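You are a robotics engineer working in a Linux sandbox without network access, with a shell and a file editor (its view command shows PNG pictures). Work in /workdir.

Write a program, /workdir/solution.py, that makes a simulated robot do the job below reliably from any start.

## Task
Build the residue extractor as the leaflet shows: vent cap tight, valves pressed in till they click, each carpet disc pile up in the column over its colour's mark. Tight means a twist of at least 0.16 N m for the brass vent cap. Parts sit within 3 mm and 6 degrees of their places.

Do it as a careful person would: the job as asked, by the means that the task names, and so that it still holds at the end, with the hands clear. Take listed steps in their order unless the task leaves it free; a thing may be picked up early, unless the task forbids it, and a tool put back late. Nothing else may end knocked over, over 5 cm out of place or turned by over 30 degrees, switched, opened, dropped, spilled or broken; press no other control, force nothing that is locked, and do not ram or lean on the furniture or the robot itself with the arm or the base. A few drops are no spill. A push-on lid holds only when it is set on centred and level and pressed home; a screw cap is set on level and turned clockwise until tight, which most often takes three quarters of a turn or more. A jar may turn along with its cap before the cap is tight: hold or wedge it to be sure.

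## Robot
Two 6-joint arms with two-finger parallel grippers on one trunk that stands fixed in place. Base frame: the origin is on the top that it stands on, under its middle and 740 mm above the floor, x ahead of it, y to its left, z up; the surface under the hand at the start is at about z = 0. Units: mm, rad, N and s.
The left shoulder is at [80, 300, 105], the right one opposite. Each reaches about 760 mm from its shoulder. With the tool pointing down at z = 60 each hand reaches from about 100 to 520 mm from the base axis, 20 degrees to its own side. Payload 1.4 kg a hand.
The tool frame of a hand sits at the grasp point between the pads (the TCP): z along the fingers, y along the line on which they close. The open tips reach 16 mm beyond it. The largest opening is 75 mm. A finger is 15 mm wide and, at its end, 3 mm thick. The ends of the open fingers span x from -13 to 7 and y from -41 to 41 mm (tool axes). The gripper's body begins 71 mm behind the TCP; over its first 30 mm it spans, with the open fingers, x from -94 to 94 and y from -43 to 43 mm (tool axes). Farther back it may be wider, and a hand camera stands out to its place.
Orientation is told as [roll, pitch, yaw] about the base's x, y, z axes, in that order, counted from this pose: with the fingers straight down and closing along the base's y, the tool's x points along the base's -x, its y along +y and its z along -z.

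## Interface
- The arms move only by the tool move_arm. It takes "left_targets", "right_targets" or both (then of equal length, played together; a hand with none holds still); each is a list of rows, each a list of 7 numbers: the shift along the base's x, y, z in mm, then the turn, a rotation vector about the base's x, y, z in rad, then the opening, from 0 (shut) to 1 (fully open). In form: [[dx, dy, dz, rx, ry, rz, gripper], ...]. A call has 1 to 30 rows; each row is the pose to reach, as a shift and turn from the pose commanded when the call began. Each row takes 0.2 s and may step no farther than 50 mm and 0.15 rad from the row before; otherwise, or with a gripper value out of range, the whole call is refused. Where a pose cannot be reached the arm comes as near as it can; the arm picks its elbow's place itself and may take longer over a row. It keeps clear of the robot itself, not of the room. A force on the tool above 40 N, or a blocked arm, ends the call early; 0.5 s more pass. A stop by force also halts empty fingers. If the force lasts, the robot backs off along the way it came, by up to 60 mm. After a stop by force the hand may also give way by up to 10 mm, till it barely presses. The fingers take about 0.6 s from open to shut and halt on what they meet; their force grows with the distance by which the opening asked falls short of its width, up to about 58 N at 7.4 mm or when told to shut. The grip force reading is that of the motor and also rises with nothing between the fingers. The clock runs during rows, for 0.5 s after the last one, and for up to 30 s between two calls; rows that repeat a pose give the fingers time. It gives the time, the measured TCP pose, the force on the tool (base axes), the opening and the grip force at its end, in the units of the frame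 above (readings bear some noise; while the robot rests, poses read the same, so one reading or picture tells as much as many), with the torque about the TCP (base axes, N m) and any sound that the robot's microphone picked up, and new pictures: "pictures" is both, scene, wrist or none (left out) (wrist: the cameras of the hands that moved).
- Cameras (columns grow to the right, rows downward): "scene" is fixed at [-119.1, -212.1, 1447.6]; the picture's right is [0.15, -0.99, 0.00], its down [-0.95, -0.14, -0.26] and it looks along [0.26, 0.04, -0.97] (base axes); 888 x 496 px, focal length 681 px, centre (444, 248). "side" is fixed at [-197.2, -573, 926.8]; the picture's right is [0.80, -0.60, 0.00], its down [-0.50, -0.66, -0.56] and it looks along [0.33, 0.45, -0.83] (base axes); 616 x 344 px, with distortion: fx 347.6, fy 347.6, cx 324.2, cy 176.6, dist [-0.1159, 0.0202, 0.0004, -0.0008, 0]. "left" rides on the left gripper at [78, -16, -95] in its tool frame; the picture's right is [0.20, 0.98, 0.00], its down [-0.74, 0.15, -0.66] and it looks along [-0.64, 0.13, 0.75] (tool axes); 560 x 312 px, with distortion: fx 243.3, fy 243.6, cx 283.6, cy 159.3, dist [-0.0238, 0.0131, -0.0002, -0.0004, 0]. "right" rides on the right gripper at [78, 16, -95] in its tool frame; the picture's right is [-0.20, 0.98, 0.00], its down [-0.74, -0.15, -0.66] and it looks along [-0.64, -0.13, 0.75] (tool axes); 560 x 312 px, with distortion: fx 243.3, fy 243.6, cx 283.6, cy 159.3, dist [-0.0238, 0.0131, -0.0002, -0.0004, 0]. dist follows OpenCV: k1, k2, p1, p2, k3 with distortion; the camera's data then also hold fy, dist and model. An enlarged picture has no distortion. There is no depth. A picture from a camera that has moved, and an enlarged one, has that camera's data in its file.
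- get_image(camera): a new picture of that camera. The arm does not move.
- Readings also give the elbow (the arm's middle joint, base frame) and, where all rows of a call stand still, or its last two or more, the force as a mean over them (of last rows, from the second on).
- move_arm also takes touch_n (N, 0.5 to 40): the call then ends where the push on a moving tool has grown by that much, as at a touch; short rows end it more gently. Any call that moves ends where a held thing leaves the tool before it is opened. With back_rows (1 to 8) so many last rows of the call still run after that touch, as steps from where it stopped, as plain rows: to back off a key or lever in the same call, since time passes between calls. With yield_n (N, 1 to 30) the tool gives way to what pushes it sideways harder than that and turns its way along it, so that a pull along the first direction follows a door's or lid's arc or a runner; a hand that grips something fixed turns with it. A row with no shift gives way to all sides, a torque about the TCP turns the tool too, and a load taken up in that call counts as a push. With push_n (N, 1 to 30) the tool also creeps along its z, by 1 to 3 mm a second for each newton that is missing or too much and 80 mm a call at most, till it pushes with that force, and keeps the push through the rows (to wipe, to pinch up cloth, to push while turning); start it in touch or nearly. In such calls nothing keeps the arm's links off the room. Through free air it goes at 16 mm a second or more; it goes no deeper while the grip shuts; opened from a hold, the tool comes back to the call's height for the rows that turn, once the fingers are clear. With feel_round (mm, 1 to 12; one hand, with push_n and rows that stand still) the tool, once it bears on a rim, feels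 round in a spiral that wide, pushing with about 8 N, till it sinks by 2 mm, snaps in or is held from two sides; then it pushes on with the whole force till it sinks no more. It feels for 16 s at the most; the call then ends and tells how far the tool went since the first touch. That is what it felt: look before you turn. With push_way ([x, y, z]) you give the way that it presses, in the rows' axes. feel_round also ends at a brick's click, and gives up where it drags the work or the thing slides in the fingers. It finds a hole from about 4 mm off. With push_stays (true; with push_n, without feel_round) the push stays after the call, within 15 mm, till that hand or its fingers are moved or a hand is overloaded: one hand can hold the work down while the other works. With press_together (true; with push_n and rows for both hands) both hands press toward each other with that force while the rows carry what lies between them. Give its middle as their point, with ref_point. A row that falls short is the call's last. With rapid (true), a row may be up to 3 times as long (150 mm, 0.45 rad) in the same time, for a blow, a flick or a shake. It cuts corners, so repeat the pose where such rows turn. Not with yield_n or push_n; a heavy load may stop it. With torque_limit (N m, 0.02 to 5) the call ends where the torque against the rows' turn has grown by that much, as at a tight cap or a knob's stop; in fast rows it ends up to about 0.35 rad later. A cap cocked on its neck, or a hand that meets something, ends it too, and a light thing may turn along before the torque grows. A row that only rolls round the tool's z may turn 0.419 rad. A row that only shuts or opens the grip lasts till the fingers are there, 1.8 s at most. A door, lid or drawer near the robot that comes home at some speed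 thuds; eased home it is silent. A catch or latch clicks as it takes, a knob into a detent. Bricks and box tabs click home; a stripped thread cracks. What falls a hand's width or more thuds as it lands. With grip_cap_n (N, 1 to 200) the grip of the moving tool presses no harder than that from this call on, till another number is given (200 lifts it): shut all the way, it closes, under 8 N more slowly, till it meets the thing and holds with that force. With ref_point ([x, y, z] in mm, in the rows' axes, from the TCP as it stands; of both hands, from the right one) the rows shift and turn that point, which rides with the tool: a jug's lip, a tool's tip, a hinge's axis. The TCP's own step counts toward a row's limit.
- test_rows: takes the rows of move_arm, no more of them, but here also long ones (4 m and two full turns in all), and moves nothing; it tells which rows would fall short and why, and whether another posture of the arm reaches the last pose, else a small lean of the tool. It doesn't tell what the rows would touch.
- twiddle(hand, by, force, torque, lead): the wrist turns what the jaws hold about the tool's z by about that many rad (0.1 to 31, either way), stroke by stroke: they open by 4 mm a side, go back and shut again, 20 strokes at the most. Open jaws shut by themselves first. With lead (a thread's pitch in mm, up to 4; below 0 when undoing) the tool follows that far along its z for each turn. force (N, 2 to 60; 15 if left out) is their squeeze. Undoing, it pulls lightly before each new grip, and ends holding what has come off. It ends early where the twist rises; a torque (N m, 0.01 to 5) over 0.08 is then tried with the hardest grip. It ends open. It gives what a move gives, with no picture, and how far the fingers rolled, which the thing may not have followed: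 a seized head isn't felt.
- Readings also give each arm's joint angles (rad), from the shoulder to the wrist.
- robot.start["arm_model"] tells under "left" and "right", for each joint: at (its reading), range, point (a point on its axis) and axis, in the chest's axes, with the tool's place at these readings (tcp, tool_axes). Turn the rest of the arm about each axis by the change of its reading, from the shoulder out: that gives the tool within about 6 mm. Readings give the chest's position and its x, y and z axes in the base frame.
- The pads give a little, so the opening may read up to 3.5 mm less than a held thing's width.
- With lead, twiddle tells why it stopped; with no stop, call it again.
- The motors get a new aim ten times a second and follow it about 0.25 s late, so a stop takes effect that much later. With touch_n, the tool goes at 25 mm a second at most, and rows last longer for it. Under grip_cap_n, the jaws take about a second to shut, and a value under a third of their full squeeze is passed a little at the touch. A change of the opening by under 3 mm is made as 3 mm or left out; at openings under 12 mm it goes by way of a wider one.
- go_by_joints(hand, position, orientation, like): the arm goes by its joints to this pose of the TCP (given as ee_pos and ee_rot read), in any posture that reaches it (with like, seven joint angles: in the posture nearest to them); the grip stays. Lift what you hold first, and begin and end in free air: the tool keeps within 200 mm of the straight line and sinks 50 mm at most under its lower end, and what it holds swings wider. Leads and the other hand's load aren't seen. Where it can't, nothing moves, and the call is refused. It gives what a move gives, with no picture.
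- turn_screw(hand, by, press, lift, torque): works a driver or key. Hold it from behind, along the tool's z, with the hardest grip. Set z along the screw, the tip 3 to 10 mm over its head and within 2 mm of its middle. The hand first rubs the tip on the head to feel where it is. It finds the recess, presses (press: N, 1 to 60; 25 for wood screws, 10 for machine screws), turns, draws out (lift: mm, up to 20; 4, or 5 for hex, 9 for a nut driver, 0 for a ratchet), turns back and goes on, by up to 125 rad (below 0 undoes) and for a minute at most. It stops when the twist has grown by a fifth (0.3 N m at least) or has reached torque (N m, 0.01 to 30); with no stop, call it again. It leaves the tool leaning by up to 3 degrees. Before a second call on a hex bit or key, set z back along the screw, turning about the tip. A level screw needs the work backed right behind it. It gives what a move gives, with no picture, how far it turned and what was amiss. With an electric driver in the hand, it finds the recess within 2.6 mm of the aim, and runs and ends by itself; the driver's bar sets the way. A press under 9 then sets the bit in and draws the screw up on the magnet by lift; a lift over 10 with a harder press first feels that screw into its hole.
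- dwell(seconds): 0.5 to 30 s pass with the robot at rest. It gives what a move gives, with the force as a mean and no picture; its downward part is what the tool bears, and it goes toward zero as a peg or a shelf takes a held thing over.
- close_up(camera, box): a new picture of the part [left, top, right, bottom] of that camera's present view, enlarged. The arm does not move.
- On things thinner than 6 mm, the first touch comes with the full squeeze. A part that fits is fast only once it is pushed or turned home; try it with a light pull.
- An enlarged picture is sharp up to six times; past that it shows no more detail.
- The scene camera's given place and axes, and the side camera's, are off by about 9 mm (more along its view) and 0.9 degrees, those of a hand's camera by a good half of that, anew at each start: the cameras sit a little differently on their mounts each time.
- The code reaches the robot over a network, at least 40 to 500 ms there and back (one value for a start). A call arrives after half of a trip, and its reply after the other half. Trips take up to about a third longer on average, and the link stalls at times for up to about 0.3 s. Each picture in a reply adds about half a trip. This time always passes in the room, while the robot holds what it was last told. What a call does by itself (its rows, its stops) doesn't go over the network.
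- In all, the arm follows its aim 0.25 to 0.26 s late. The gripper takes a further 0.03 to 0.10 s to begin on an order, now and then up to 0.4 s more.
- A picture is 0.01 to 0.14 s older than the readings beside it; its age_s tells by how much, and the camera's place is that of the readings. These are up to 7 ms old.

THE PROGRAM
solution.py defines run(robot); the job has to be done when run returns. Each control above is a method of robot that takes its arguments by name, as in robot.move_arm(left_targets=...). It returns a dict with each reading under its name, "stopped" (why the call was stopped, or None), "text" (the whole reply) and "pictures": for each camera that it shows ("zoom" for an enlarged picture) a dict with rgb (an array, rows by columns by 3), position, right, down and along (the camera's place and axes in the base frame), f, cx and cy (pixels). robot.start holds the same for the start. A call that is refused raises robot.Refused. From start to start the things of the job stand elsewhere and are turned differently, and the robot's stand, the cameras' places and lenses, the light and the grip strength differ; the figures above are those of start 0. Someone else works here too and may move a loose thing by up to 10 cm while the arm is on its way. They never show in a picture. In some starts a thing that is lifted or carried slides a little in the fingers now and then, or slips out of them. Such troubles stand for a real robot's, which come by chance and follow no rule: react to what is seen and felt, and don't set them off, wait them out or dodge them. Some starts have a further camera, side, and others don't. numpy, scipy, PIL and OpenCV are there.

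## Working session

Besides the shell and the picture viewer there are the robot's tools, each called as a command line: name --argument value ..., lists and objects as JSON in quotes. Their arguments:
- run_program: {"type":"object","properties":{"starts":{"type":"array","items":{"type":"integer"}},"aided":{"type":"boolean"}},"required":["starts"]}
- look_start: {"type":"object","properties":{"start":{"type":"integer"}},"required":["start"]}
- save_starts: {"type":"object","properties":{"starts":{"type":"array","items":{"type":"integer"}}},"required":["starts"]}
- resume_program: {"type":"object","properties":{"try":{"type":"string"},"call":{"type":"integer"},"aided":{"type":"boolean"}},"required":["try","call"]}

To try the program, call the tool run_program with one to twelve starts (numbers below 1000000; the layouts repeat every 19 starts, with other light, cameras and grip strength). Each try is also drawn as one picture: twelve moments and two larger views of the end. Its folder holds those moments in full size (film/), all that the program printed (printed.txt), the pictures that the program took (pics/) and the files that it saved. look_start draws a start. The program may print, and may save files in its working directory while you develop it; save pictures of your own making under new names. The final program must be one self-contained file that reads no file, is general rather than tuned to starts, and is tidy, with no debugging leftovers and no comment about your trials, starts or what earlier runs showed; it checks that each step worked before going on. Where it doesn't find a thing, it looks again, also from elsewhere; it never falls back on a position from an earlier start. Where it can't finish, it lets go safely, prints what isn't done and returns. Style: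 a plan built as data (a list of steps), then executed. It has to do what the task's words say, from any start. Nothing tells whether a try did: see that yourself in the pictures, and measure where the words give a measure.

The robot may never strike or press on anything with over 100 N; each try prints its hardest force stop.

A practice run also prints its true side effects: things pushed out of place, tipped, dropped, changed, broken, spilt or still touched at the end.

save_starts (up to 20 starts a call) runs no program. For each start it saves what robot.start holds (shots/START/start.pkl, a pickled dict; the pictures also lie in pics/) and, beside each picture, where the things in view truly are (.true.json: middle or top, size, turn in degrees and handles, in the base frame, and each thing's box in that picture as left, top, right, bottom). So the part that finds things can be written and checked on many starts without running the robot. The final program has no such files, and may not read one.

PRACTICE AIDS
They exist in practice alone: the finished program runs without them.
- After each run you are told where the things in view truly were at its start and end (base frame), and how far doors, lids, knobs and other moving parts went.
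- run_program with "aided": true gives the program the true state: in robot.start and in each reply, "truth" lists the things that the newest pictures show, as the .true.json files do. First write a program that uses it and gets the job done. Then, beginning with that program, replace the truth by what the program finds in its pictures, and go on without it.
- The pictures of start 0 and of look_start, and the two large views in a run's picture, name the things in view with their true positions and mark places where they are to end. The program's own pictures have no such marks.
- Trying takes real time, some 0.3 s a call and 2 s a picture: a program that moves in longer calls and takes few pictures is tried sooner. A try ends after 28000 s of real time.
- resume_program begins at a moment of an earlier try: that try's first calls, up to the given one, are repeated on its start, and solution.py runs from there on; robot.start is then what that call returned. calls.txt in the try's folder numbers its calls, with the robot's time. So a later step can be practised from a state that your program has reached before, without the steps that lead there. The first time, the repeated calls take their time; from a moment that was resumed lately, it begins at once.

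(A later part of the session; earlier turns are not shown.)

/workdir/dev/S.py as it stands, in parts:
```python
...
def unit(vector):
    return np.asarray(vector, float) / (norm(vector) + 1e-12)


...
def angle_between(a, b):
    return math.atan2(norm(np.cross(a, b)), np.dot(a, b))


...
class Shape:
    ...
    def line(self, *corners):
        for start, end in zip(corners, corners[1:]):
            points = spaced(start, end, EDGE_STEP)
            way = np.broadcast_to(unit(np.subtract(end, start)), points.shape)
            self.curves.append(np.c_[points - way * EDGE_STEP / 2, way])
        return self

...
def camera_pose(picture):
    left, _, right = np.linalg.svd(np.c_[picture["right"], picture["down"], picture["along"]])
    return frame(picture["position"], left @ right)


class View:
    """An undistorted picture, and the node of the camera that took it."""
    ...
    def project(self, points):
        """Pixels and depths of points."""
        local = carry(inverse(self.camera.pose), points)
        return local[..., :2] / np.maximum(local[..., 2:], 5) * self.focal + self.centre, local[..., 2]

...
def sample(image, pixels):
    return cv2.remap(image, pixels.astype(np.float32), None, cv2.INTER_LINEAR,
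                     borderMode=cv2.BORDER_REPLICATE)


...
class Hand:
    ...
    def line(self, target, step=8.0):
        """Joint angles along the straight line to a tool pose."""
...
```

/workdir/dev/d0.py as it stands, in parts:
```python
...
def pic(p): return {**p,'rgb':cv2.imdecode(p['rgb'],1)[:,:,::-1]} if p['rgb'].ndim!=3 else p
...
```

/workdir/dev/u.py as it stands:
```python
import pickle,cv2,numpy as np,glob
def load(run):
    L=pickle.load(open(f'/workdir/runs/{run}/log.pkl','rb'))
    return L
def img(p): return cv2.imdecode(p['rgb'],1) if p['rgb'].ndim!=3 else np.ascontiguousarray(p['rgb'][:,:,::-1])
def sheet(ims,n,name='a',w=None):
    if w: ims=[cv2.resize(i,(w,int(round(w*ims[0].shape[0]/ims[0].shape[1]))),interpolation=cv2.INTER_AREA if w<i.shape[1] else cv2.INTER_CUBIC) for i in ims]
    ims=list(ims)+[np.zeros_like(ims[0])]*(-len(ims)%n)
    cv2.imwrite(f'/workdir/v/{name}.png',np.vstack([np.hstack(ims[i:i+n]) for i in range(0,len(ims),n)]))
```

run_program --starts '[1,2,3,4,5,6,7,8,9,10]' --aided true

```text
start 1: the program ran to its end; ended at 45 s after 46 calls; force stops 0; side effects: none; picture: runs/015_start1/film.png
truly, at the start (base frame, mm): orange vial rack middle [410.0, 114.0, 31.0], turned 180.0 degrees; white extractor lid middle [419.0, -110.0, 21.0], turned 100.0 degrees; collecting vial middle [130.0, -394.0, 28.0], turned 101.0 degrees; filter column middle [158.0, 196.0, 34.0], turned 11.0 degrees; blue carpet disc middle [448.0, -434.0, 7.0], turned 69.0 degrees; collecting vial middle [170.0, -91.0, 28.0], turned 49.0 degrees; filter column middle [379.0, 254.0, 42.0], turned 3.0 degrees; yellow carpet disc middle [134.0, -163.0, 7.0], turned -53.0 degrees; collecting vial middle [287.0, -278.0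, 28.0], turned 35.0 degrees; filter column middle [290.0, 343.0, 34.0], turned 121.0 degrees; red carpet disc middle [143.0, -348.0, 7.0], turned -48.0 degrees; collecting vial middle [456.0, -343.0, 28.0], turned 161.0 degrees; filter column middle [432.0, 38.0, 34.0], turned 137.0 degrees; green carpet disc middle [433.0, -243.0, 7.0], turned -98.0 degrees; teal flow valve middle [149.0, 14.0, 10.0], turned 5.0 degrees; teal flow valve middle [161.0, 267.0, 10.0], turned 85.0 degrees
truly, at the end (base frame, mm): orange vial rack middle [410.0, 114.0, 31.0], turned 180.0 degrees; white extractor lid middle [419.0, -110.0, 21.0], turned 100.0 degrees; collecting vial middle [130.0, -394.0, 28.0], turned 101.0 degrees; filter column middle [158.0, 196.0, 34.0], turned 11.0 degrees; blue carpet disc middle [448.0, -434.0, 7.0], turned 69.0 degrees; collecting vial middle [170.0, -91.0, 28.0], turned 49.0 degrees; filter column middle [379.0, 254.0, 42.0], turned 3.0 degrees; yellow carpet disc middle [134.0, -163.0, 7.0], turned -53.0 degrees; collecting vial middle [287.0, -278.0, 28.0], turned 35.0 degrees; filter column middle [290.0, 343.0, 34.0], turned 121.0 degrees; red carpet disc middle [143.0, -348.0, 7.0], turned -48.0 degrees; collecting vial middle [456.0, -343.0, 28.0], turned 161.0 degrees; filter column middle [432.0, 38.0, 34.0], turned 137.0 degrees; green carpet disc middle [433.0, -243.0, 7.0], turned -98.0 degrees; teal flow valve middle [149.0, 14.0, 10.0], turned 5.0 degrees; teal flow valve middle [161.0, 267.0, 10.0], turned 85.0 degrees

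start 2: the program ran to its end; ended at 42 s after 40 calls; force stops 0; side effects: none; picture: runs/015_start2/film.png
truly, at the start (base frame, mm): orange vial rack middle [410.0, -238.0, 31.0], turned 82.0 degrees; white extractor lid middle [237.0, -538.0, 21.0], turned 179.0 degrees; collecting vial middle [188.0, -310.0, 28.0], turned -87.0 degrees; filter column middle [139.0, -23.0, 34.0], turned 78.0 degrees; blue carpet disc middle [186.0, -720.0, 7.0], turned 176.0 degrees; collecting vial middle [122.0, -234.0, 28.0], turned 43.0 degrees; filter column middle [140.0, -133.0, 34.0], turned -167.0 degrees; yellow carpet disc middle [362.0, -465.0, 7.0], turned 147.0 degrees; collecting vial middle [98.0, -640.0, 28.0], turned -83.0 degrees; filter column middle [315.0, 72.0, 34.0], turned -168.0 degrees; red carpet disc middle [487.0, -557.0, 7.0], turned -175.0 degrees; collecting vial middle [276.0, -683.0, 28.0], turned -32.0 degrees; filter column middle [479.0, 22.0, 34.0], turned -60.0 degrees; green carpet disc middle [446.0, -417.0, 7.0], turned 75.0 degrees; teal flow valve middle [199.0, -72.0, 11.0], turned -90.0 degrees; teal flow valve middle [110.0, 41.0, 10.0], turned 119.0 degrees
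truly, at the end (base frame, mm): orange vial rack middle [410.0, -238.0, 31.0], turned 82.0 degrees; white extractor lid middle [237.0, -538.0, 21.0], turned 179.0 degrees; collecting vial middle [188.0, -310.0, 28.0], turned -87.0 degrees; filter column middle [139.0, -23.0, 34.0], turned 78.0 degrees; blue carpet disc middle [186.0, -720.0, 7.0], turned 176.0 degrees; collecting vial middle [122.0, -234.0, 28.0], turned 43.0 degrees; filter column middle [140.0, -133.0, 34.0], turned -167.0 degrees; yellow carpet disc middle [362.0, -465.0, 7.0], turned 147.0 degrees; collecting vial middle [98.0, -640.0, 28.0], turned -83.0 degrees; filter column middle [315.0, 72.0, 34.0], turned -168.0 degrees; red carpet disc middle [487.0, -557.0, 7.0], turned -175.0 degrees; collecting vial middle [276.0, -683.0, 28.0], turned -32.0 degrees; filter column middle [479.0, 22.0, 34.0], turned -60.0 degrees; green carpet disc middle [446.0, -417.0, 7.0], turned 75.0 degrees; teal flow valve middle [199.0, -72.0, 11.0], turned -90.0 degrees; teal flow valve middle [110.0, 41.0, 10.0], turned 119.0 degrees

start 3: the program ran to its end; ended at 49 s after 40 calls; force stops 0; side effects: none; picture: runs/015_start3/film.png
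truly, at the start (base frame, mm): orange vial rack middle [378.0, -32.0, 31.0], turned -90.0 degrees; white extractor lid middle [425.0, -286.0, 21.0], turned -97.0 degrees; collecting vial middle [508.0, -495.0, 28.0], turned -108.0 degrees; filter column middle [230.0, 280.0, 34.0], turned -66.0 degrees; blue carpet disc middle [410.0, -442.0, 7.0], turned 85.0 degrees; collecting vial middle [121.0, -144.0, 28.0], turned -136.0 degrees; filter column middle [450.0, 74.0, 34.0], turned -19.0 degrees; yellow carpet disc middle [161.0, -423.0, 7.0], turned 132.0 degrees; collecting vial middle [503.0, -447.0, 28.0], turned 130.0 degrees; filter column middle [87.0, -2.0, 34.0], turned 123.0 degrees; red carpet disc middle [147.0, -471.0, 7.0], turned -155.0 degrees; collecting vial middle [444.0, -122.0, 28.0], turned 71.0 degrees; filter column middle [212.0, 118.0, 42.0], turned 98.0 degrees; green carpet disc middle [202.0, -393.0, 7.0], turned 66.0 degrees; teal flow valve middle [308.0, 259.0, 10.0], turned 128.0 degrees; teal flow valve middle [134.0, 201.0, 10.0], turned -168.0 degrees
truly, at the end (base frame, mm): orange vial rack middle [378.0, -32.0, 31.0], turned -90.0 degrees; white extractor lid middle [425.0, -286.0, 21.0], turned -97.0 degrees; collecting vial middle [508.0, -495.0, 28.0], turned -108.0 degrees; filter column middle [230.0, 280.0, 34.0], turned -66.0 degrees; blue carpet disc middle [410.0, -442.0, 7.0], turned 85.0 degrees; collecting vial middle [121.0, -144.0, 28.0], turned -136.0 degrees; filter column middle [450.0, 74.0, 34.0], turned -19.0 degrees; yellow carpet disc middle [161.0, -423.0, 7.0], turned 132.0 degrees; collecting vial middle [503.0, -447.0, 28.0], turned 130.0 degrees; filter column middle [87.0, -2.0, 34.0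], turned 123.0 degrees; red carpet disc middle [147.0, -471.0, 7.0], turned -155.0 degrees; collecting vial middle [444.0, -122.0, 28.0], turned 71.0 degrees; filter column middle [212.0, 118.0, 42.0], turned 98.0 degrees; green carpet disc middle [202.0, -393.0, 7.0], turned 66.0 degrees; teal flow valve middle [308.0, 259.0, 10.0], turned 128.0 degrees; teal flow valve middle [134.0, 201.0, 10.0], turned -168.0 degrees

start 4: the program ran to its end; ended at 40 s after 46 calls; force stops 0; side effects: none; picture: runs/015_start4/film.png
truly, at the start (base frame, mm): orange vial rack middle [390.0, -235.0, 31.0], turned 91.0 degrees; white extractor lid middle [444.0, -455.0, 21.0], turned -88.0 degrees; collecting vial middle [433.0, -589.0, 28.0], turned 156.0 degrees; filter column middle [241.0, 100.0, 34.0], turned -69.0 degrees; blue carpet disc middle [440.0, -677.0, 7.0], turned -137.0 degrees; collecting vial middle [186.0, -192.0, 28.0], turned -115.0 degrees; filter column middle [439.0, 115.0, 34.0], turned -64.0 degrees; yellow carpet disc middle [143.0, -383.0, 7.0], turned 173.0 degrees; collecting vial middle [135.0, -487.0, 28.0], turned -156.0 degrees; filter column middle [93.0, -140.0, 11.0], turned 169.0 degrees; red carpet disc middle [235.0, -702.0, 7.0], turned -155.0 degrees; collecting vial middle [141.0, -293.0, 28.0], turned -168.0 degrees; filter column middle [176.0, 7.0, 11.0], turned -144.0 degrees; green carpet disc middle [374.0, -449.0, 7.0], turned 113.0 degrees; teal flow valve middle [457.0, -86.0, 10.0], turned -116.0 degrees; teal flow valve middle [135.0, -57.0, 10.0], turned 62.0 degrees
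truly, at the end (base frame, mm): orange vial rack middle [390.0, -235.0, 31.0], turned 91.0 degrees; white extractor lid middle [444.0, -455.0, 21.0], turned -88.0 degrees; collecting vial middle [433.0, -589.0, 28.0], turned 156.0 degrees; filter column middle [241.0, 100.0, 34.0], turned -69.0 degrees; blue carpet disc middle [440.0, -677.0, 7.0], turned -137.0 degrees; collecting vial middle [186.0, -192.0, 28.0], turned -115.0 degrees; filter column middle [439.0, 115.0, 34.0], turned -64.0 degrees; yellow carpet disc middle [143.0, -383.0, 7.0], turned 173.0 degrees; collecting vial middle [135.0, -487.0, 28.0], turned -156.0 degrees; filter column middle [93.0, -140.0, 11.0], turned 169.0 degrees; red carpet disc middle [235.0, -702.0, 7.0], turned -155.0 degrees; collecting vial middle [141.0, -293.0, 28.0], turned -168.0 degrees; filter column middle [176.0, 7.0, 11.0], turned -144.0 degrees; green carpet disc middle [374.0, -449.0, 7.0], turned 113.0 degrees; teal flow valve middle [457.0, -86.0, 10.0], turned -116.0 degrees; teal flow valve middle [135.0, -57.0, 10.0], turned 62.0 degrees

start 5: the program ran to its end; ended at 55 s after 44 calls; force stops 0; side effects: none; picture: runs/015_start5/film.png
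truly, at the start (base frame, mm): orange vial rack middle [415.0, 59.0, 31.0], turned -97.0 degrees; white extractor lid middle [431.0, -175.0, 21.0], turned -90.0 degrees; collecting vial middle [146.0, 67.0, 28.0], turned 130.0 degrees; filter column middle [249.0, 389.0, 34.0], turned 35.0 degrees; blue carpet disc middle [131.0, -77.0, 7.0], turned -13.0 degrees; collecting vial middle [33.0, -111.0, 28.0], turned 158.0 degrees; filter column middle [524.0, 270.0, 34.0], turned -41.0 degrees; yellow carpet disc middle [383.0, -380.0, 7.0], turned 119.0 degrees; collecting vial middle [348.0, -218.0, 28.0], turned 95.0 degrees; filter column middle [343.0, 348.0, 34.0], turned -126.0 degrees; red carpet disc middle [335.0, -400.0, 7.0], turned 117.0 degrees; collecting vial middle [156.0, -168.0, 28.0], turned -28.0 degrees; filter column middle [149.0, 249.0, 34.0], turned -107.0 degrees; green carpet disc middle [361.0, -143.0, 7.0], turned -59.0 degrees; teal flow valve middle [310.0, 418.0, 10.0], turned 48.0 degrees; teal flow valve middle [483.0, 57.0, 10.0], turned -7.0 degrees
truly, at the end (base frame, mm): orange vial rack middle [415.0, 59.0, 31.0], turned -97.0 degrees; white extractor lid middle [431.0, -175.0, 21.0], turned -90.0 degrees; collecting vial middle [146.0, 67.0, 28.0], turned 130.0 degrees; filter column middle [249.0, 389.0, 34.0], turned 35.0 degrees; blue carpet disc middle [131.0, -77.0, 7.0], turned -13.0 degrees; collecting vial middle [33.0, -111.0, 28.0], turned 158.0 degrees; filter column middle [524.0, 270.0, 34.0], turned -41.0 degrees; yellow carpet disc middle [383.0, -380.0, 7.0], turned 119.0 degrees; collecting vial middle [348.0, -218.0, 28.0], turned 95.0 degrees; filter column middle [343.0, 348.0, 34.0], turned -126.0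 degrees; red carpet disc middle [335.0, -400.0, 7.0], turned 117.0 degrees; collecting vial middle [156.0, -168.0, 28.0], turned -28.0 degrees; filter column middle [149.0, 249.0, 34.0], turned -107.0 degrees; green carpet disc middle [361.0, -143.0, 7.0], turned -59.0 degrees; teal flow valve middle [310.0, 418.0, 10.0], turned 48.0 degrees; teal flow valve middle [483.0, 57.0, 10.0], turned -7.0 degrees

start 6: the program ran to its end; ended at 46 s after 46 calls; force stops 0; side effects: none; picture: runs/015_start6/film.png
truly, at the start (base frame, mm): orange vial rack middle [441.0, 31.0, 31.0], turned -89.0 degrees; white extractor lid middle [435.0, -205.0, 21.0], turned -90.0 degrees; collecting vial middle [462.0, -440.0, 28.0], turned 56.0 degrees; filter column middle [230.0, 265.0, 34.0], turned 102.0 degrees; blue carpet disc middle [269.0, -347.0, 7.0], turned 78.0 degrees; collecting vial middle [244.0, -289.0, 28.0], turned 169.0 degrees; filter column middle [211.0, 146.0, 42.0], turned 37.0 degrees; yellow carpet disc middle [179.0, -428.0, 7.0], turned 100.0 degrees; collecting vial middle [309.0, -269.0, 28.0], turned -101.0 degrees; filter column middle [375.0, -28.0, 34.0], turned 25.0 degrees; red carpet disc middle [156.0, -363.0, 7.0], turned -30.0 degrees; collecting vial middle [428.0, -351.0, 28.0], turned 2.0 degrees; filter column middle [145.0, 126.0, 42.0], turned -72.0 degrees; green carpet disc middle [175.0, -144.0, 7.0], turned -128.0 degrees; teal flow valve middle [485.0, 200.0, 10.0], turned 170.0 degrees; teal flow valve middle [130.0, -110.0, 10.0], turned 75.0 degrees
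truly, at the end (base frame, mm): orange vial rack middle [441.0, 31.0, 31.0], turned -89.0 degrees; white extractor lid middle [435.0, -205.0, 21.0], turned -90.0 degrees; collecting vial middle [462.0, -440.0, 28.0], turned 56.0 degrees; filter column middle [230.0, 265.0, 34.0], turned 102.0 degrees; blue carpet disc middle [269.0, -347.0, 7.0], turned 78.0 degrees; collecting vial middle [244.0, -289.0, 28.0], turned 169.0 degrees; filter column middle [211.0, 146.0, 42.0], turned 37.0 degrees; yellow carpet disc middle [179.0, -428.0, 7.0], turned 100.0 degrees; collecting vial middle [309.0, -269.0, 28.0], turned -101.0 degrees; filter column middle [375.0, -28.0, 34.0], turned 25.0 degrees; red carpet disc middle [156.0, -363.0, 7.0], turned -30.0 degrees; collecting vial middle [428.0, -351.0, 28.0], turned 2.0 degrees; filter column middle [145.0, 126.0, 42.0], turned -72.0 degrees; green carpet disc middle [175.0, -144.0, 7.0], turned -128.0 degrees; teal flow valve middle [485.0, 200.0, 10.0], turned 170.0 degrees; teal flow valve middle [130.0, -110.0, 10.0], turned 75.0 degrees

start 7: the program ran to its end; ended at 52 s after 40 calls; force stops 0; side effects: none; picture: runs/015_start7/film.png
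truly, at the start (base frame, mm): orange vial rack middle [446.0, 66.0, 31.0], turned -86.0 degrees; white extractor lid middle [421.0, -144.0, 21.0], turned -71.0 degrees; collecting vial middle [133.0, -193.0, 28.0], turned -26.0 degrees; filter column middle [466.0, 276.0, 34.0], turned -139.0 degrees; blue carpet disc middle [283.0, -282.0, 7.0], turned 171.0 degrees; collecting vial middle [184.0, -95.0, 28.0], turned 171.0 degrees; filter column middle [370.0, 344.0, 34.0], turned -167.0 degrees; yellow carpet disc middle [313.0, -424.0, 7.0], turned 170.0 degrees; collecting vial middle [465.0, -342.0, 28.0], turned -37.0 degrees; filter column middle [155.0, 352.0, 34.0], turned 23.0 degrees; red carpet disc middle [224.0, -366.0, 11.0], turned -107.0 degrees; collecting vial middle [466.0, -406.0, 28.0], turned -50.0 degrees; filter column middle [210.0, 374.0, 34.0], turned 157.0 degrees; green carpet disc middle [180.0, -190.0, 7.0], turned 35.0 degrees; teal flow valve middle [573.0, 314.0, 10.0], turned 105.0 degrees; teal flow valve middle [149.0, 164.0, 10.0], turned -176.0 degrees
truly, at the end (base frame, mm): orange vial rack middle [446.0, 66.0, 31.0], turned -86.0 degrees; white extractor lid middle [421.0, -144.0, 21.0], turned -71.0 degrees; collecting vial middle [133.0, -193.0, 28.0], turned -26.0 degrees; filter column middle [466.0, 276.0, 34.0], turned -139.0 degrees; blue carpet disc middle [283.0, -282.0, 7.0], turned 171.0 degrees; collecting vial middle [184.0, -95.0, 28.0], turned 171.0 degrees; filter column middle [370.0, 344.0, 34.0], turned -167.0 degrees; yellow carpet disc middle [313.0, -424.0, 7.0], turned 170.0 degrees; collecting vial middle [465.0, -342.0, 28.0], turned -37.0 degrees; filter column middle [155.0, 352.0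, 34.0], turned 23.0 degrees; red carpet disc middle [224.0, -366.0, 11.0], turned -107.0 degrees; collecting vial middle [466.0, -406.0, 28.0], turned -50.0 degrees; filter column middle [210.0, 374.0, 34.0], turned 157.0 degrees; green carpet disc middle [180.0, -190.0, 7.0], turned 35.0 degrees; teal flow valve middle [573.0, 314.0, 10.0], turned 105.0 degrees; teal flow valve middle [149.0, 164.0, 10.0], turned -176.0 degrees

start 8: the program ran to its end; ended at 45 s after 40 calls; force stops 0; side effects: none; picture: runs/015_start8/film.png
truly, at the start (base frame, mm): orange vial rack middle [437.0, -26.0, 31.0], turned -93.0 degrees; white extractor lid middle [435.0, -255.0, 21.0], turned -90.0 degrees; collecting vial middle [133.0, 16.0, 28.0], turned 56.0 degrees; filter column middle [187.0, 57.0, 34.0], turned -22.0 degrees; blue carpet disc middle [409.0, -479.0, 7.0], turned 37.0 degrees; collecting vial middle [540.0, -438.0, 28.0], turned 14.0 degrees; filter column middle [317.0, 61.0, 34.0], turned -161.0 degrees; yellow carpet disc middle [134.0, -286.0, 7.0], turned 165.0 degrees; collecting vial middle [368.0, -182.0, 28.0], turned -164.0 degrees; filter column middle [126.0, 202.0, 34.0], turned 21.0 degrees; red carpet disc middle [162.0, -401.0, 7.0], turned -133.0 degrees; collecting vial middle [248.0, -326.0, 28.0], turned -26.0 degrees; filter column middle [508.0, 131.0, 34.0], turned -87.0 degrees; green carpet disc middle [197.0, -213.0, 7.0], turned 5.0 degrees; teal flow valve middle [373.0, -57.0, 10.0], turned 178.0 degrees; teal flow valve middle [546.0, 240.0, 10.0], turned -49.0 degrees
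truly, at the end (base frame, mm): orange vial rack middle [437.0, -26.0, 31.0], turned -93.0 degrees; white extractor lid middle [435.0, -255.0, 21.0], turned -90.0 degrees; collecting vial middle [133.0, 16.0, 28.0], turned 56.0 degrees; filter column middle [187.0, 57.0, 34.0], turned -22.0 degrees; blue carpet disc middle [409.0, -479.0, 7.0], turned 37.0 degrees; collecting vial middle [540.0, -438.0, 28.0], turned 14.0 degrees; filter column middle [317.0, 61.0, 34.0], turned -161.0 degrees; yellow carpet disc middle [134.0, -286.0, 7.0], turned 165.0 degrees; collecting vial middle [368.0, -182.0, 28.0], turned -164.0 degrees; filter column middle [126.0, 202.0, 34.0], turned 21.0 degrees; red carpet disc middle [162.0, -401.0, 7.0], turned -133.0 degrees; collecting vial middle [248.0, -326.0, 28.0], turned -26.0 degrees; filter column middle [508.0, 131.0, 34.0], turned -87.0 degrees; green carpet disc middle [197.0, -213.0, 7.0], turned 5.0 degrees; teal flow valve middle [373.0, -57.0, 10.0], turned 178.0 degrees; teal flow valve middle [546.0, 240.0, 10.0], turned -49.0 degrees

start 9: the program ran to its end; ended at 61 s after 46 calls; force stops 0; side effects: none; picture: runs/015_start9/film.png
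truly, at the start (base frame, mm): orange vial rack middle [432.0, -15.0, 31.0], turned -89.0 degrees; white extractor lid middle [457.0, -232.0, 21.0], turned -91.0 degrees; collecting vial middle [121.0, -482.0, 28.0], turned 124.0 degrees; filter column middle [179.0, 11.0, 34.0], turned -163.0 degrees; blue carpet disc middle [388.0, -386.0, 10.0], turned 128.0 degrees; collecting vial middle [287.0, -330.0, 28.0], turned 164.0 degrees; filter column middle [424.0, 269.0, 34.0], turned 172.0 degrees; yellow carpet disc middle [329.0, -371.0, 11.0], turned 111.0 degrees; collecting vial middle [158.0, -93.0, 28.0], turned -88.0 degrees; filter column middle [257.0, 53.0, 34.0], turned 78.0 degrees; red carpet disc middle [199.0, -341.0, 7.0], turned 65.0 degrees; collecting vial middle [510.0, -376.0, 28.0], turned -65.0 degrees; filter column middle [175.0, -44.0, 34.0], turned 156.0 degrees; green carpet disc middle [262.0, -474.0, 7.0], turned 156.0 degrees; teal flow valve middle [466.0, 159.0, 10.0], turned 62.0 degrees; teal flow valve middle [106.0, 7.0, 10.0], turned 129.0 degrees
truly, at the end (base frame, mm): orange vial rack middle [432.0, -15.0, 31.0], turned -89.0 degrees; white extractor lid middle [457.0, -232.0, 21.0], turned -91.0 degrees; collecting vial middle [121.0, -482.0, 28.0], turned 124.0 degrees; filter column middle [179.0, 11.0, 34.0], turned -163.0 degrees; blue carpet disc middle [388.0, -386.0, 10.0], turned 128.0 degrees; collecting vial middle [287.0, -330.0, 28.0], turned 164.0 degrees; filter column middle [424.0, 269.0, 34.0], turned 172.0 degrees; yellow carpet disc middle [329.0, -371.0, 11.0], turned 111.0 degrees; collecting vial middle [158.0, -93.0, 28.0], turned -88.0 degrees; filter column middle [257.0, 53.0, 34.0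], turned 78.0 degrees; red carpet disc middle [199.0, -341.0, 7.0], turned 65.0 degrees; collecting vial middle [510.0, -376.0, 28.0], turned -65.0 degrees; filter column middle [175.0, -44.0, 34.0], turned 156.0 degrees; green carpet disc middle [262.0, -474.0, 7.0], turned 156.0 degrees; teal flow valve middle [466.0, 159.0, 10.0], turned 62.0 degrees; teal flow valve middle [106.0, 7.0, 10.0], turned 129.0 degrees

start 10: the program ran to its end; ended at 47 s after 38 calls; force stops 0; side effects: none; picture: runs/015_start10/film.png
truly, at the start (base frame, mm): orange vial rack middle [442.0, -125.0, 31.0], turned -92.0 degrees; white extractor lid middle [399.0, -394.0, 21.0], turned -91.0 degrees; collecting vial middle [137.0, -106.0, 28.0], turned 62.0 degrees; filter column middle [367.0, -47.0, 34.0], turned -162.0 degrees; blue carpet disc middle [256.0, -437.0, 7.0], turned 112.0 degrees; collecting vial middle [84.0, -559.0, 28.0], turned -135.0 degrees; filter column middle [344.0, 196.0, 34.0], turned -109.0 degrees; yellow carpet disc middle [207.0, -599.0, 7.0], turned 64.0 degrees; collecting vial middle [311.0, -598.0, 28.0], turned 70.0 degrees; filter column middle [64.0, -79.0, 34.0], turned 68.0 degrees; red carpet disc middle [146.0, -364.0, 7.0], turned -116.0 degrees; collecting vial middle [124.0, -131.0, 11.0], turned -92.0 degrees; filter column middle [181.0, -52.0, 34.0], turned -66.0 degrees; green carpet disc middle [453.0, -556.0, 7.0], turned -73.0 degrees; teal flow valve middle [463.0, 33.0, 10.0], turned 99.0 degrees; teal flow valve middle [371.0, -175.0, 10.0], turned 98.0 degrees
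truly, at the end (base frame, mm): orange vial rack middle [442.0, -125.0, 31.0], turned -92.0 degrees; white extractor lid middle [399.0, -394.0, 21.0], turned -91.0 degrees; collecting vial middle [137.0, -106.0, 28.0], turned 62.0 degrees; filter column middle [367.0, -47.0, 34.0], turned -162.0 degrees; blue carpet disc middle [256.0, -437.0, 7.0], turned 112.0 degrees; collecting vial middle [84.0, -559.0, 28.0], turned -135.0 degrees; filter column middle [344.0, 196.0, 34.0], turned -109.0 degrees; yellow carpet disc middle [207.0, -599.0, 7.0], turned 64.0 degrees; collecting vial middle [311.0, -598.0, 28.0], turned 70.0 degrees; filter column middle [64.0, -79.0, 34.0], turned 68.0 degrees; red carpet disc middle [146.0, -364.0, 7.0], turned -116.0 degrees; collecting vial middle [124.0, -131.0, 11.0], turned -92.0 degrees; filter column middle [181.0, -52.0, 34.0], turned -66.0 degrees; green carpet disc middle [453.0, -556.0, 7.0], turned -73.0 degrees; teal flow valve middle [463.0, 33.0, 10.0], turned 99.0 degrees; teal flow valve middle [371.0, -175.0, 10.0], turned 98.0 degrees
```

```bash
cd /workdir/dev; cat > sv.py <<'E'
from d0 import *
def stitch(pictures):
    focal=max(p['f'] for p in pictures)
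    corners=np.array([(np.array([[0,0],p['rgb'].shape[1::-1]])-[p['cx'],p['cy']])*focal/p['f'] for p in pictures])
    low=corners[:,0].min(0); size=np.ceil(corners[:,1].max(0)-low).astype(int)
    image=np.full((size[1],size[0],3),128,np.uint8)
    for p,(corner,_) in zip(pictures,corners):
        k=focal/p['f']; off=corner-low+(k-1)/2
        cv2.warpAffine(np.ascontiguousarray(p['rgb'][:,:,:3]),np.array([[k,0,off[0]],[0,k,off[1]]]),tuple(size),image,cv2.INTER_LINEAR,cv2.BORDER_TRANSPARENT)
    return {**pictures[0],'rgb':image,'f':focal,'cx':-low[0],'cy':-low[1]}
class Fake:
    def __init__(s,start): s.start={**start,'pictures':{k:pic(p) for k,p in start['pictures'].items()}}
def survey_data(n):
    L=load(f'015_start{n}'); groups=[]; cur=[]; singles=[]; last=L[0][2]
    for m,k,r in L[1:]:
        if 'left_ee_pos' in r: last=r
        if m=='close_up': cur.append(pic(r['pictures']['zoom']))
        elif cur: groups.append((stitch(cur),last)); cur=[]
        if m=='get_image': singles.append((k['camera'],pic(r['pictures'][k['camera']]),last))
    return L[0][2],groups,singles
if __name__=='__main__':
    import sys
    for n in range(1,11):
        st,g,s=survey_data(n); print(n,[(p['rgb'].shape,round(p['f'])) for p,_ in g],[x[0] for x in s])
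        for i,(p,_) in enumerate(g): cv2.imwrite(f'/workdir/v/m{n}_{i}.png',p['rgb'][:,:,::-1])
E
python sv.py; python -c "
import cv2
from u import sheet
sheet([cv2.imread('/workdir/v/m4_0.png')],1,'a',w=1800)"
```

```text
1 [((1670, 2652, 3), 1762), ((1670, 2652, 3), 1762)] ['scene', 'side', 'scene', 'side', 'left', 'left', 'left', 'right', 'right', 'right']
2 [((1475, 2651, 3), 1942), ((1475, 2651, 3), 1942)] ['scene', 'side', 'scene', 'side', 'left', 'left', 'left', 'right', 'right', 'right']
3 [((1323, 2378, 3), 1831), ((1323, 2378, 3), 1831)] ['scene', 'side', 'scene', 'side', 'left', 'left', 'left', 'right', 'right', 'right']
4 [((1505, 2652, 3), 1935), ((1505, 2652, 3), 1935)] ['scene', 'side', 'scene', 'side', 'left', 'left', 'left', 'right', 'right', 'right']
5 [((1793, 2527, 3), 2291), ((1793, 2527, 3), 2291)] ['scene', 'side', 'scene', 'side', 'left', 'left', 'left', 'right', 'right', 'right']
6 [((1593, 2723, 3), 1758), ((1593, 2723, 3), 1758)] ['scene', 'side', 'scene', 'side', 'left', 'left', 'left', 'right', 'right', 'right']
7 [((1384, 2208, 3), 2240), ((1384, 2208, 3), 2240)] ['scene', 'side', 'scene', 'side', 'left', 'left', 'left', 'right', 'right', 'right']
8 [((1341, 2630, 3), 1722), ((1341, 2630, 3), 1722)] ['scene', 'side', 'scene', 'side', 'left', 'left', 'left', 'right', 'right', 'right']
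9 [((1544, 2652, 3), 1747), ((1544, 2652, 3), 1747)] ['scene', 'side', 'scene', 'side', 'left', 'left', 'left', 'right', 'right', 'right']
10 [((1804, 1770, 3), 1817), ((1804, 1770, 3), 1817)] ['scene', 'side', 'scene', 'side', 'left', 'left', 'left', 'right', 'right', 'right']
```

View /workdir/v/a.png

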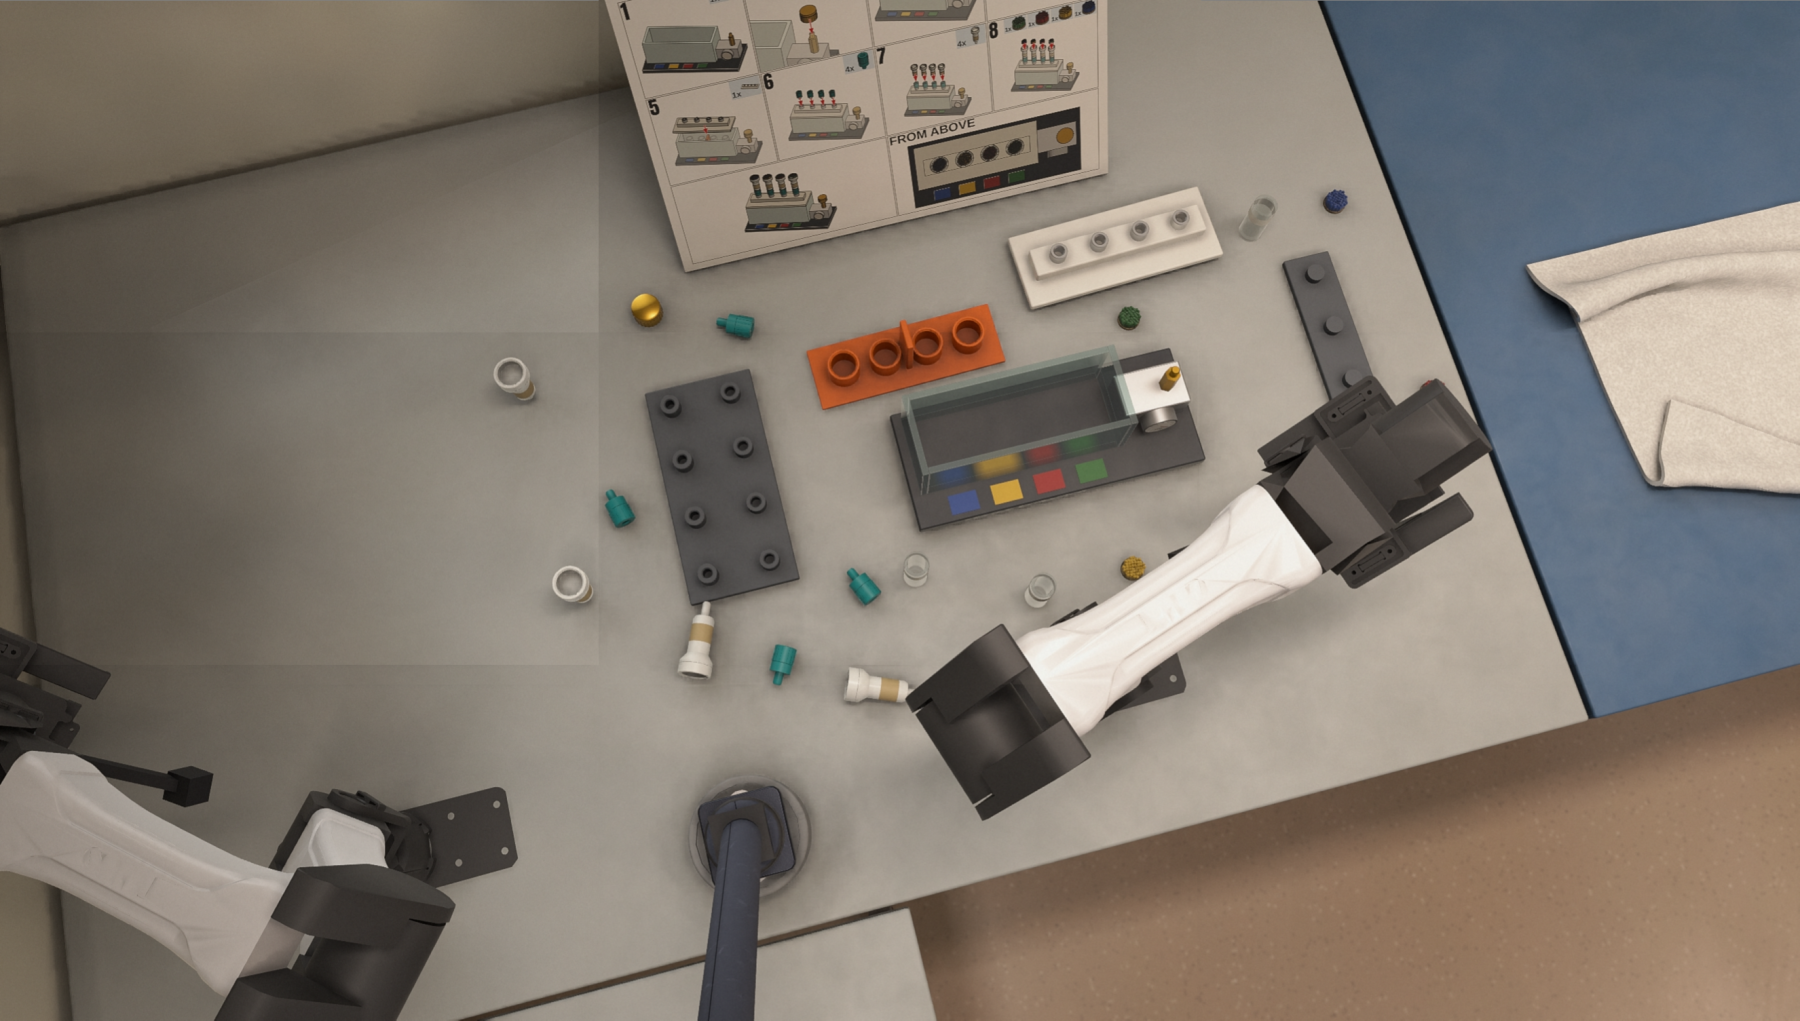

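```bash
cd /workdir/dev; cat > t20.py <<'E'
from sv import *
def top(p,x0,x1,y0,y1,s,z=0):
    v=View(p,type('C',(),{'pose':camera_pose(p)})); X,Y=np.meshgrid(np.arange(x1,x0,-1/s),np.arange(y1,y0,-1/s),indexing='ij')
    return sample(v.image,v.project(np.dstack([X,Y,0*X+z]))[0])[:,:,::-1].copy()
ims=[]
for n in (1,10):
    st,g,s=survey_data(n); ims.append(cv2.resize(top(g[0][0],400,1100,-600,400,.7),(700,490)))
    if n==10: hand=[x for x in s if x[0]=='left']
st,g,s=survey_data(4); ims.append(cv2.resize(top(g[1][0],170,410,-780,-437,2,7.5),(700,490)))
ims.append(cv2.resize(hand[0][1]['rgb'][::-1,::-1,::-1],(700,490)))
sheet(ims,2)
E
python t20.py
```

```text
(no output)
```

View /workdir/v/a.png

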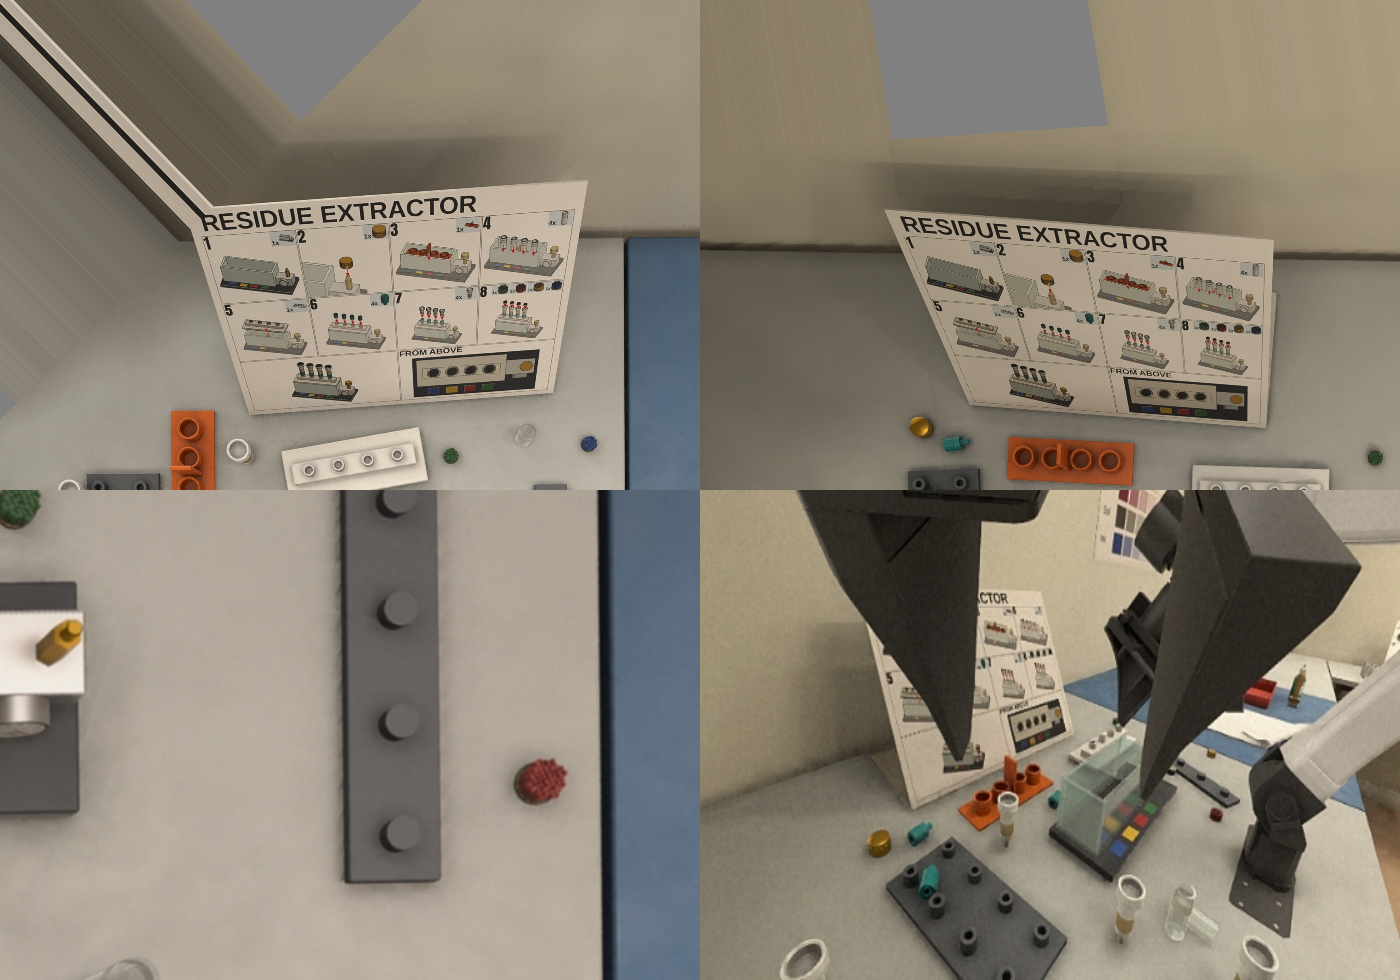

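```bash
cd /workdir/dev; cat > t21.py <<'E'
from sv import *
st,g,s=survey_data(10); p=g[0][0]; eye=np.array(p['position']); print(eye)
BL,BR,TL,TR=[np.array([1100-r/.7,400-c/.7,0]) for c,r in ((270,404),(566,428),(185,210),(574,240))]
k=norm(BL-BR)/norm(TL-TR); TL,TR=eye+(TL-eye)*k,eye+(TR-eye)*k; print(TL,TR,norm(BL-BR),norm(TL-BL),np.degrees(angle_between(TL-BL,UP)),np.degrees(angle_between(TL-BL,BR-BL)))
u=unit(BR-BL); w=unit((TL+TR-BL-BR)); v=View(p,type('C',(),{'pose':camera_pose(p)}))
A,B=np.meshgrid(np.arange(-230,230,.5),np.arange(330,-20,-.5)); im=sample(v.image,v.project((BL+BR)/2+A[...,None]*u+B[...,None]*w)[0])[:,:,::-1].copy()
for a in range(-200,201,50): cv2.putText(im,str(a),(int((a+230)*2)-10,695),0,.4,(0,0,255)); cv2.line(im,(int((a+230)*2),670),(int((a+230)*2),682),(0,0,255))
for b in range(0,330,50): cv2.putText(im,str(b),(0,int((330-b)*2)),0,.4,(0,0,255)); cv2.line(im,(20,int((330-b)*2)),(32,int((330-b)*2)),(0,0,255))
cv2.imwrite('/workdir/v/a.png',im)
E
python t21.py
```

```text
[ 265.1 -421.5 1099.6]
[672.25   2.63 262.63] [ 639.62 -420.36  262.63] 424.24482727475635 302.36590431380415 29.70714996674942 90.08639424867069
```

View /workdir/v/a.png

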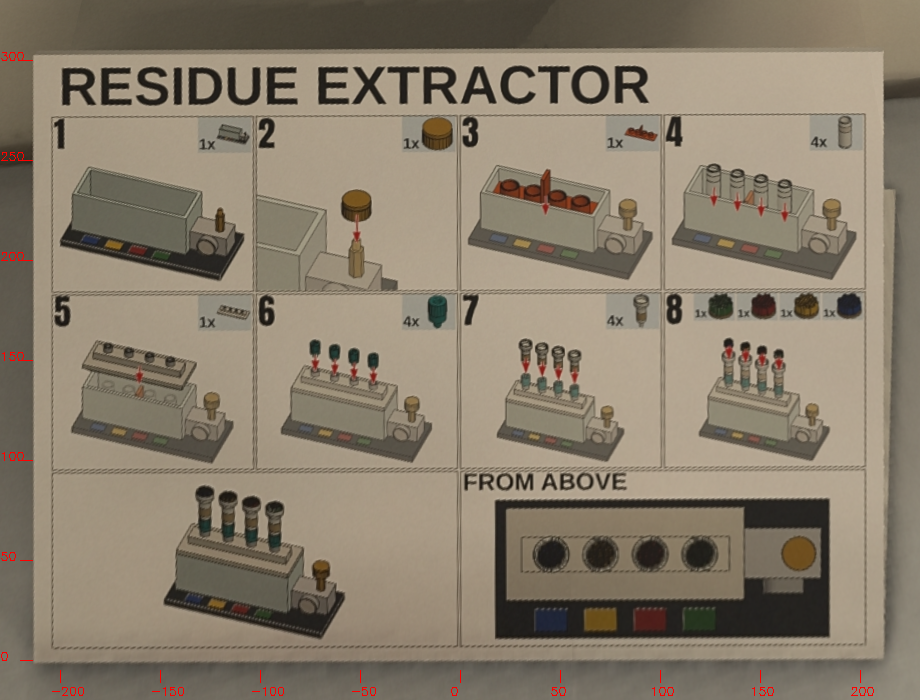

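```bash
cd /workdir/dev; cat > t22.py <<'E'
from sv import *
crops={}
for n in range(1,11):
    st,g,s=survey_data(n)
    for p,r in g[:1]:
        v=View(p,type('C',(),{'pose':camera_pose(p)}))
        T=[t for t in st['truth']]; tb=np.median(sample(v.smooth,v.project(np.array([[[x,y,0.] for x in range(100,500,10)] for y in range(-500,300,10)]))[0]).reshape(-1,3),0)
        print(n,'table',tb,[ (t['name'].split()[0],t['tilt']) for t in T if 'disc' in t['name'] and t['tilt']])
        js=json.load(open(glob.glob(f'/workdir/shots/{n}/pics/*scene.true.json')[0])); P0=pickle.load(open(f'/workdir/shots/{n}/start.pkl','rb'))['pictures']['scene']
        for t in js['things']:
            k=t['name'].split()[-1]
            if k in('rack','lid'): continue
            b=np.array(t['box'],float); c=((b[:2]+b[2:])/2-[P0['cx'],P0['cy']])*p['f']/P0['f']+[p['cx'],p['cy']]
            im=cv2.getRectSubPix(v.image,(90,90),tuple(c)); crops.setdefault(t['name'].split()[0],[]).append(np.clip(im/tb*150,0,255).astype(np.uint8)[:,:,::-1])
rows=[]
for k in('blue','yellow','red','green'): rows+=crops[k][:10]+[np.zeros((90,90,3),np.uint8)]*(10-len(crops[k][:10]))
rows+=crops['collecting'][:20]+crops['filter'][:10]+crops['teal'][:10]
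sheet(rows,20,w=90)
E
python t22.py
```

```text
1 table [169.56 161.31 148.79] []Traceback (most recent call last):
  File "/workdir/dev/t22.py", line 13, in <module>
    b=np.array(t['box'],float); c=((b[:2]+b[2:])/2-[P0['cx'],P0['cy']])*p['f']/P0['f']+[p['cx'],p['cy']]
               ~^^^^^^^
KeyError: 'box'
```

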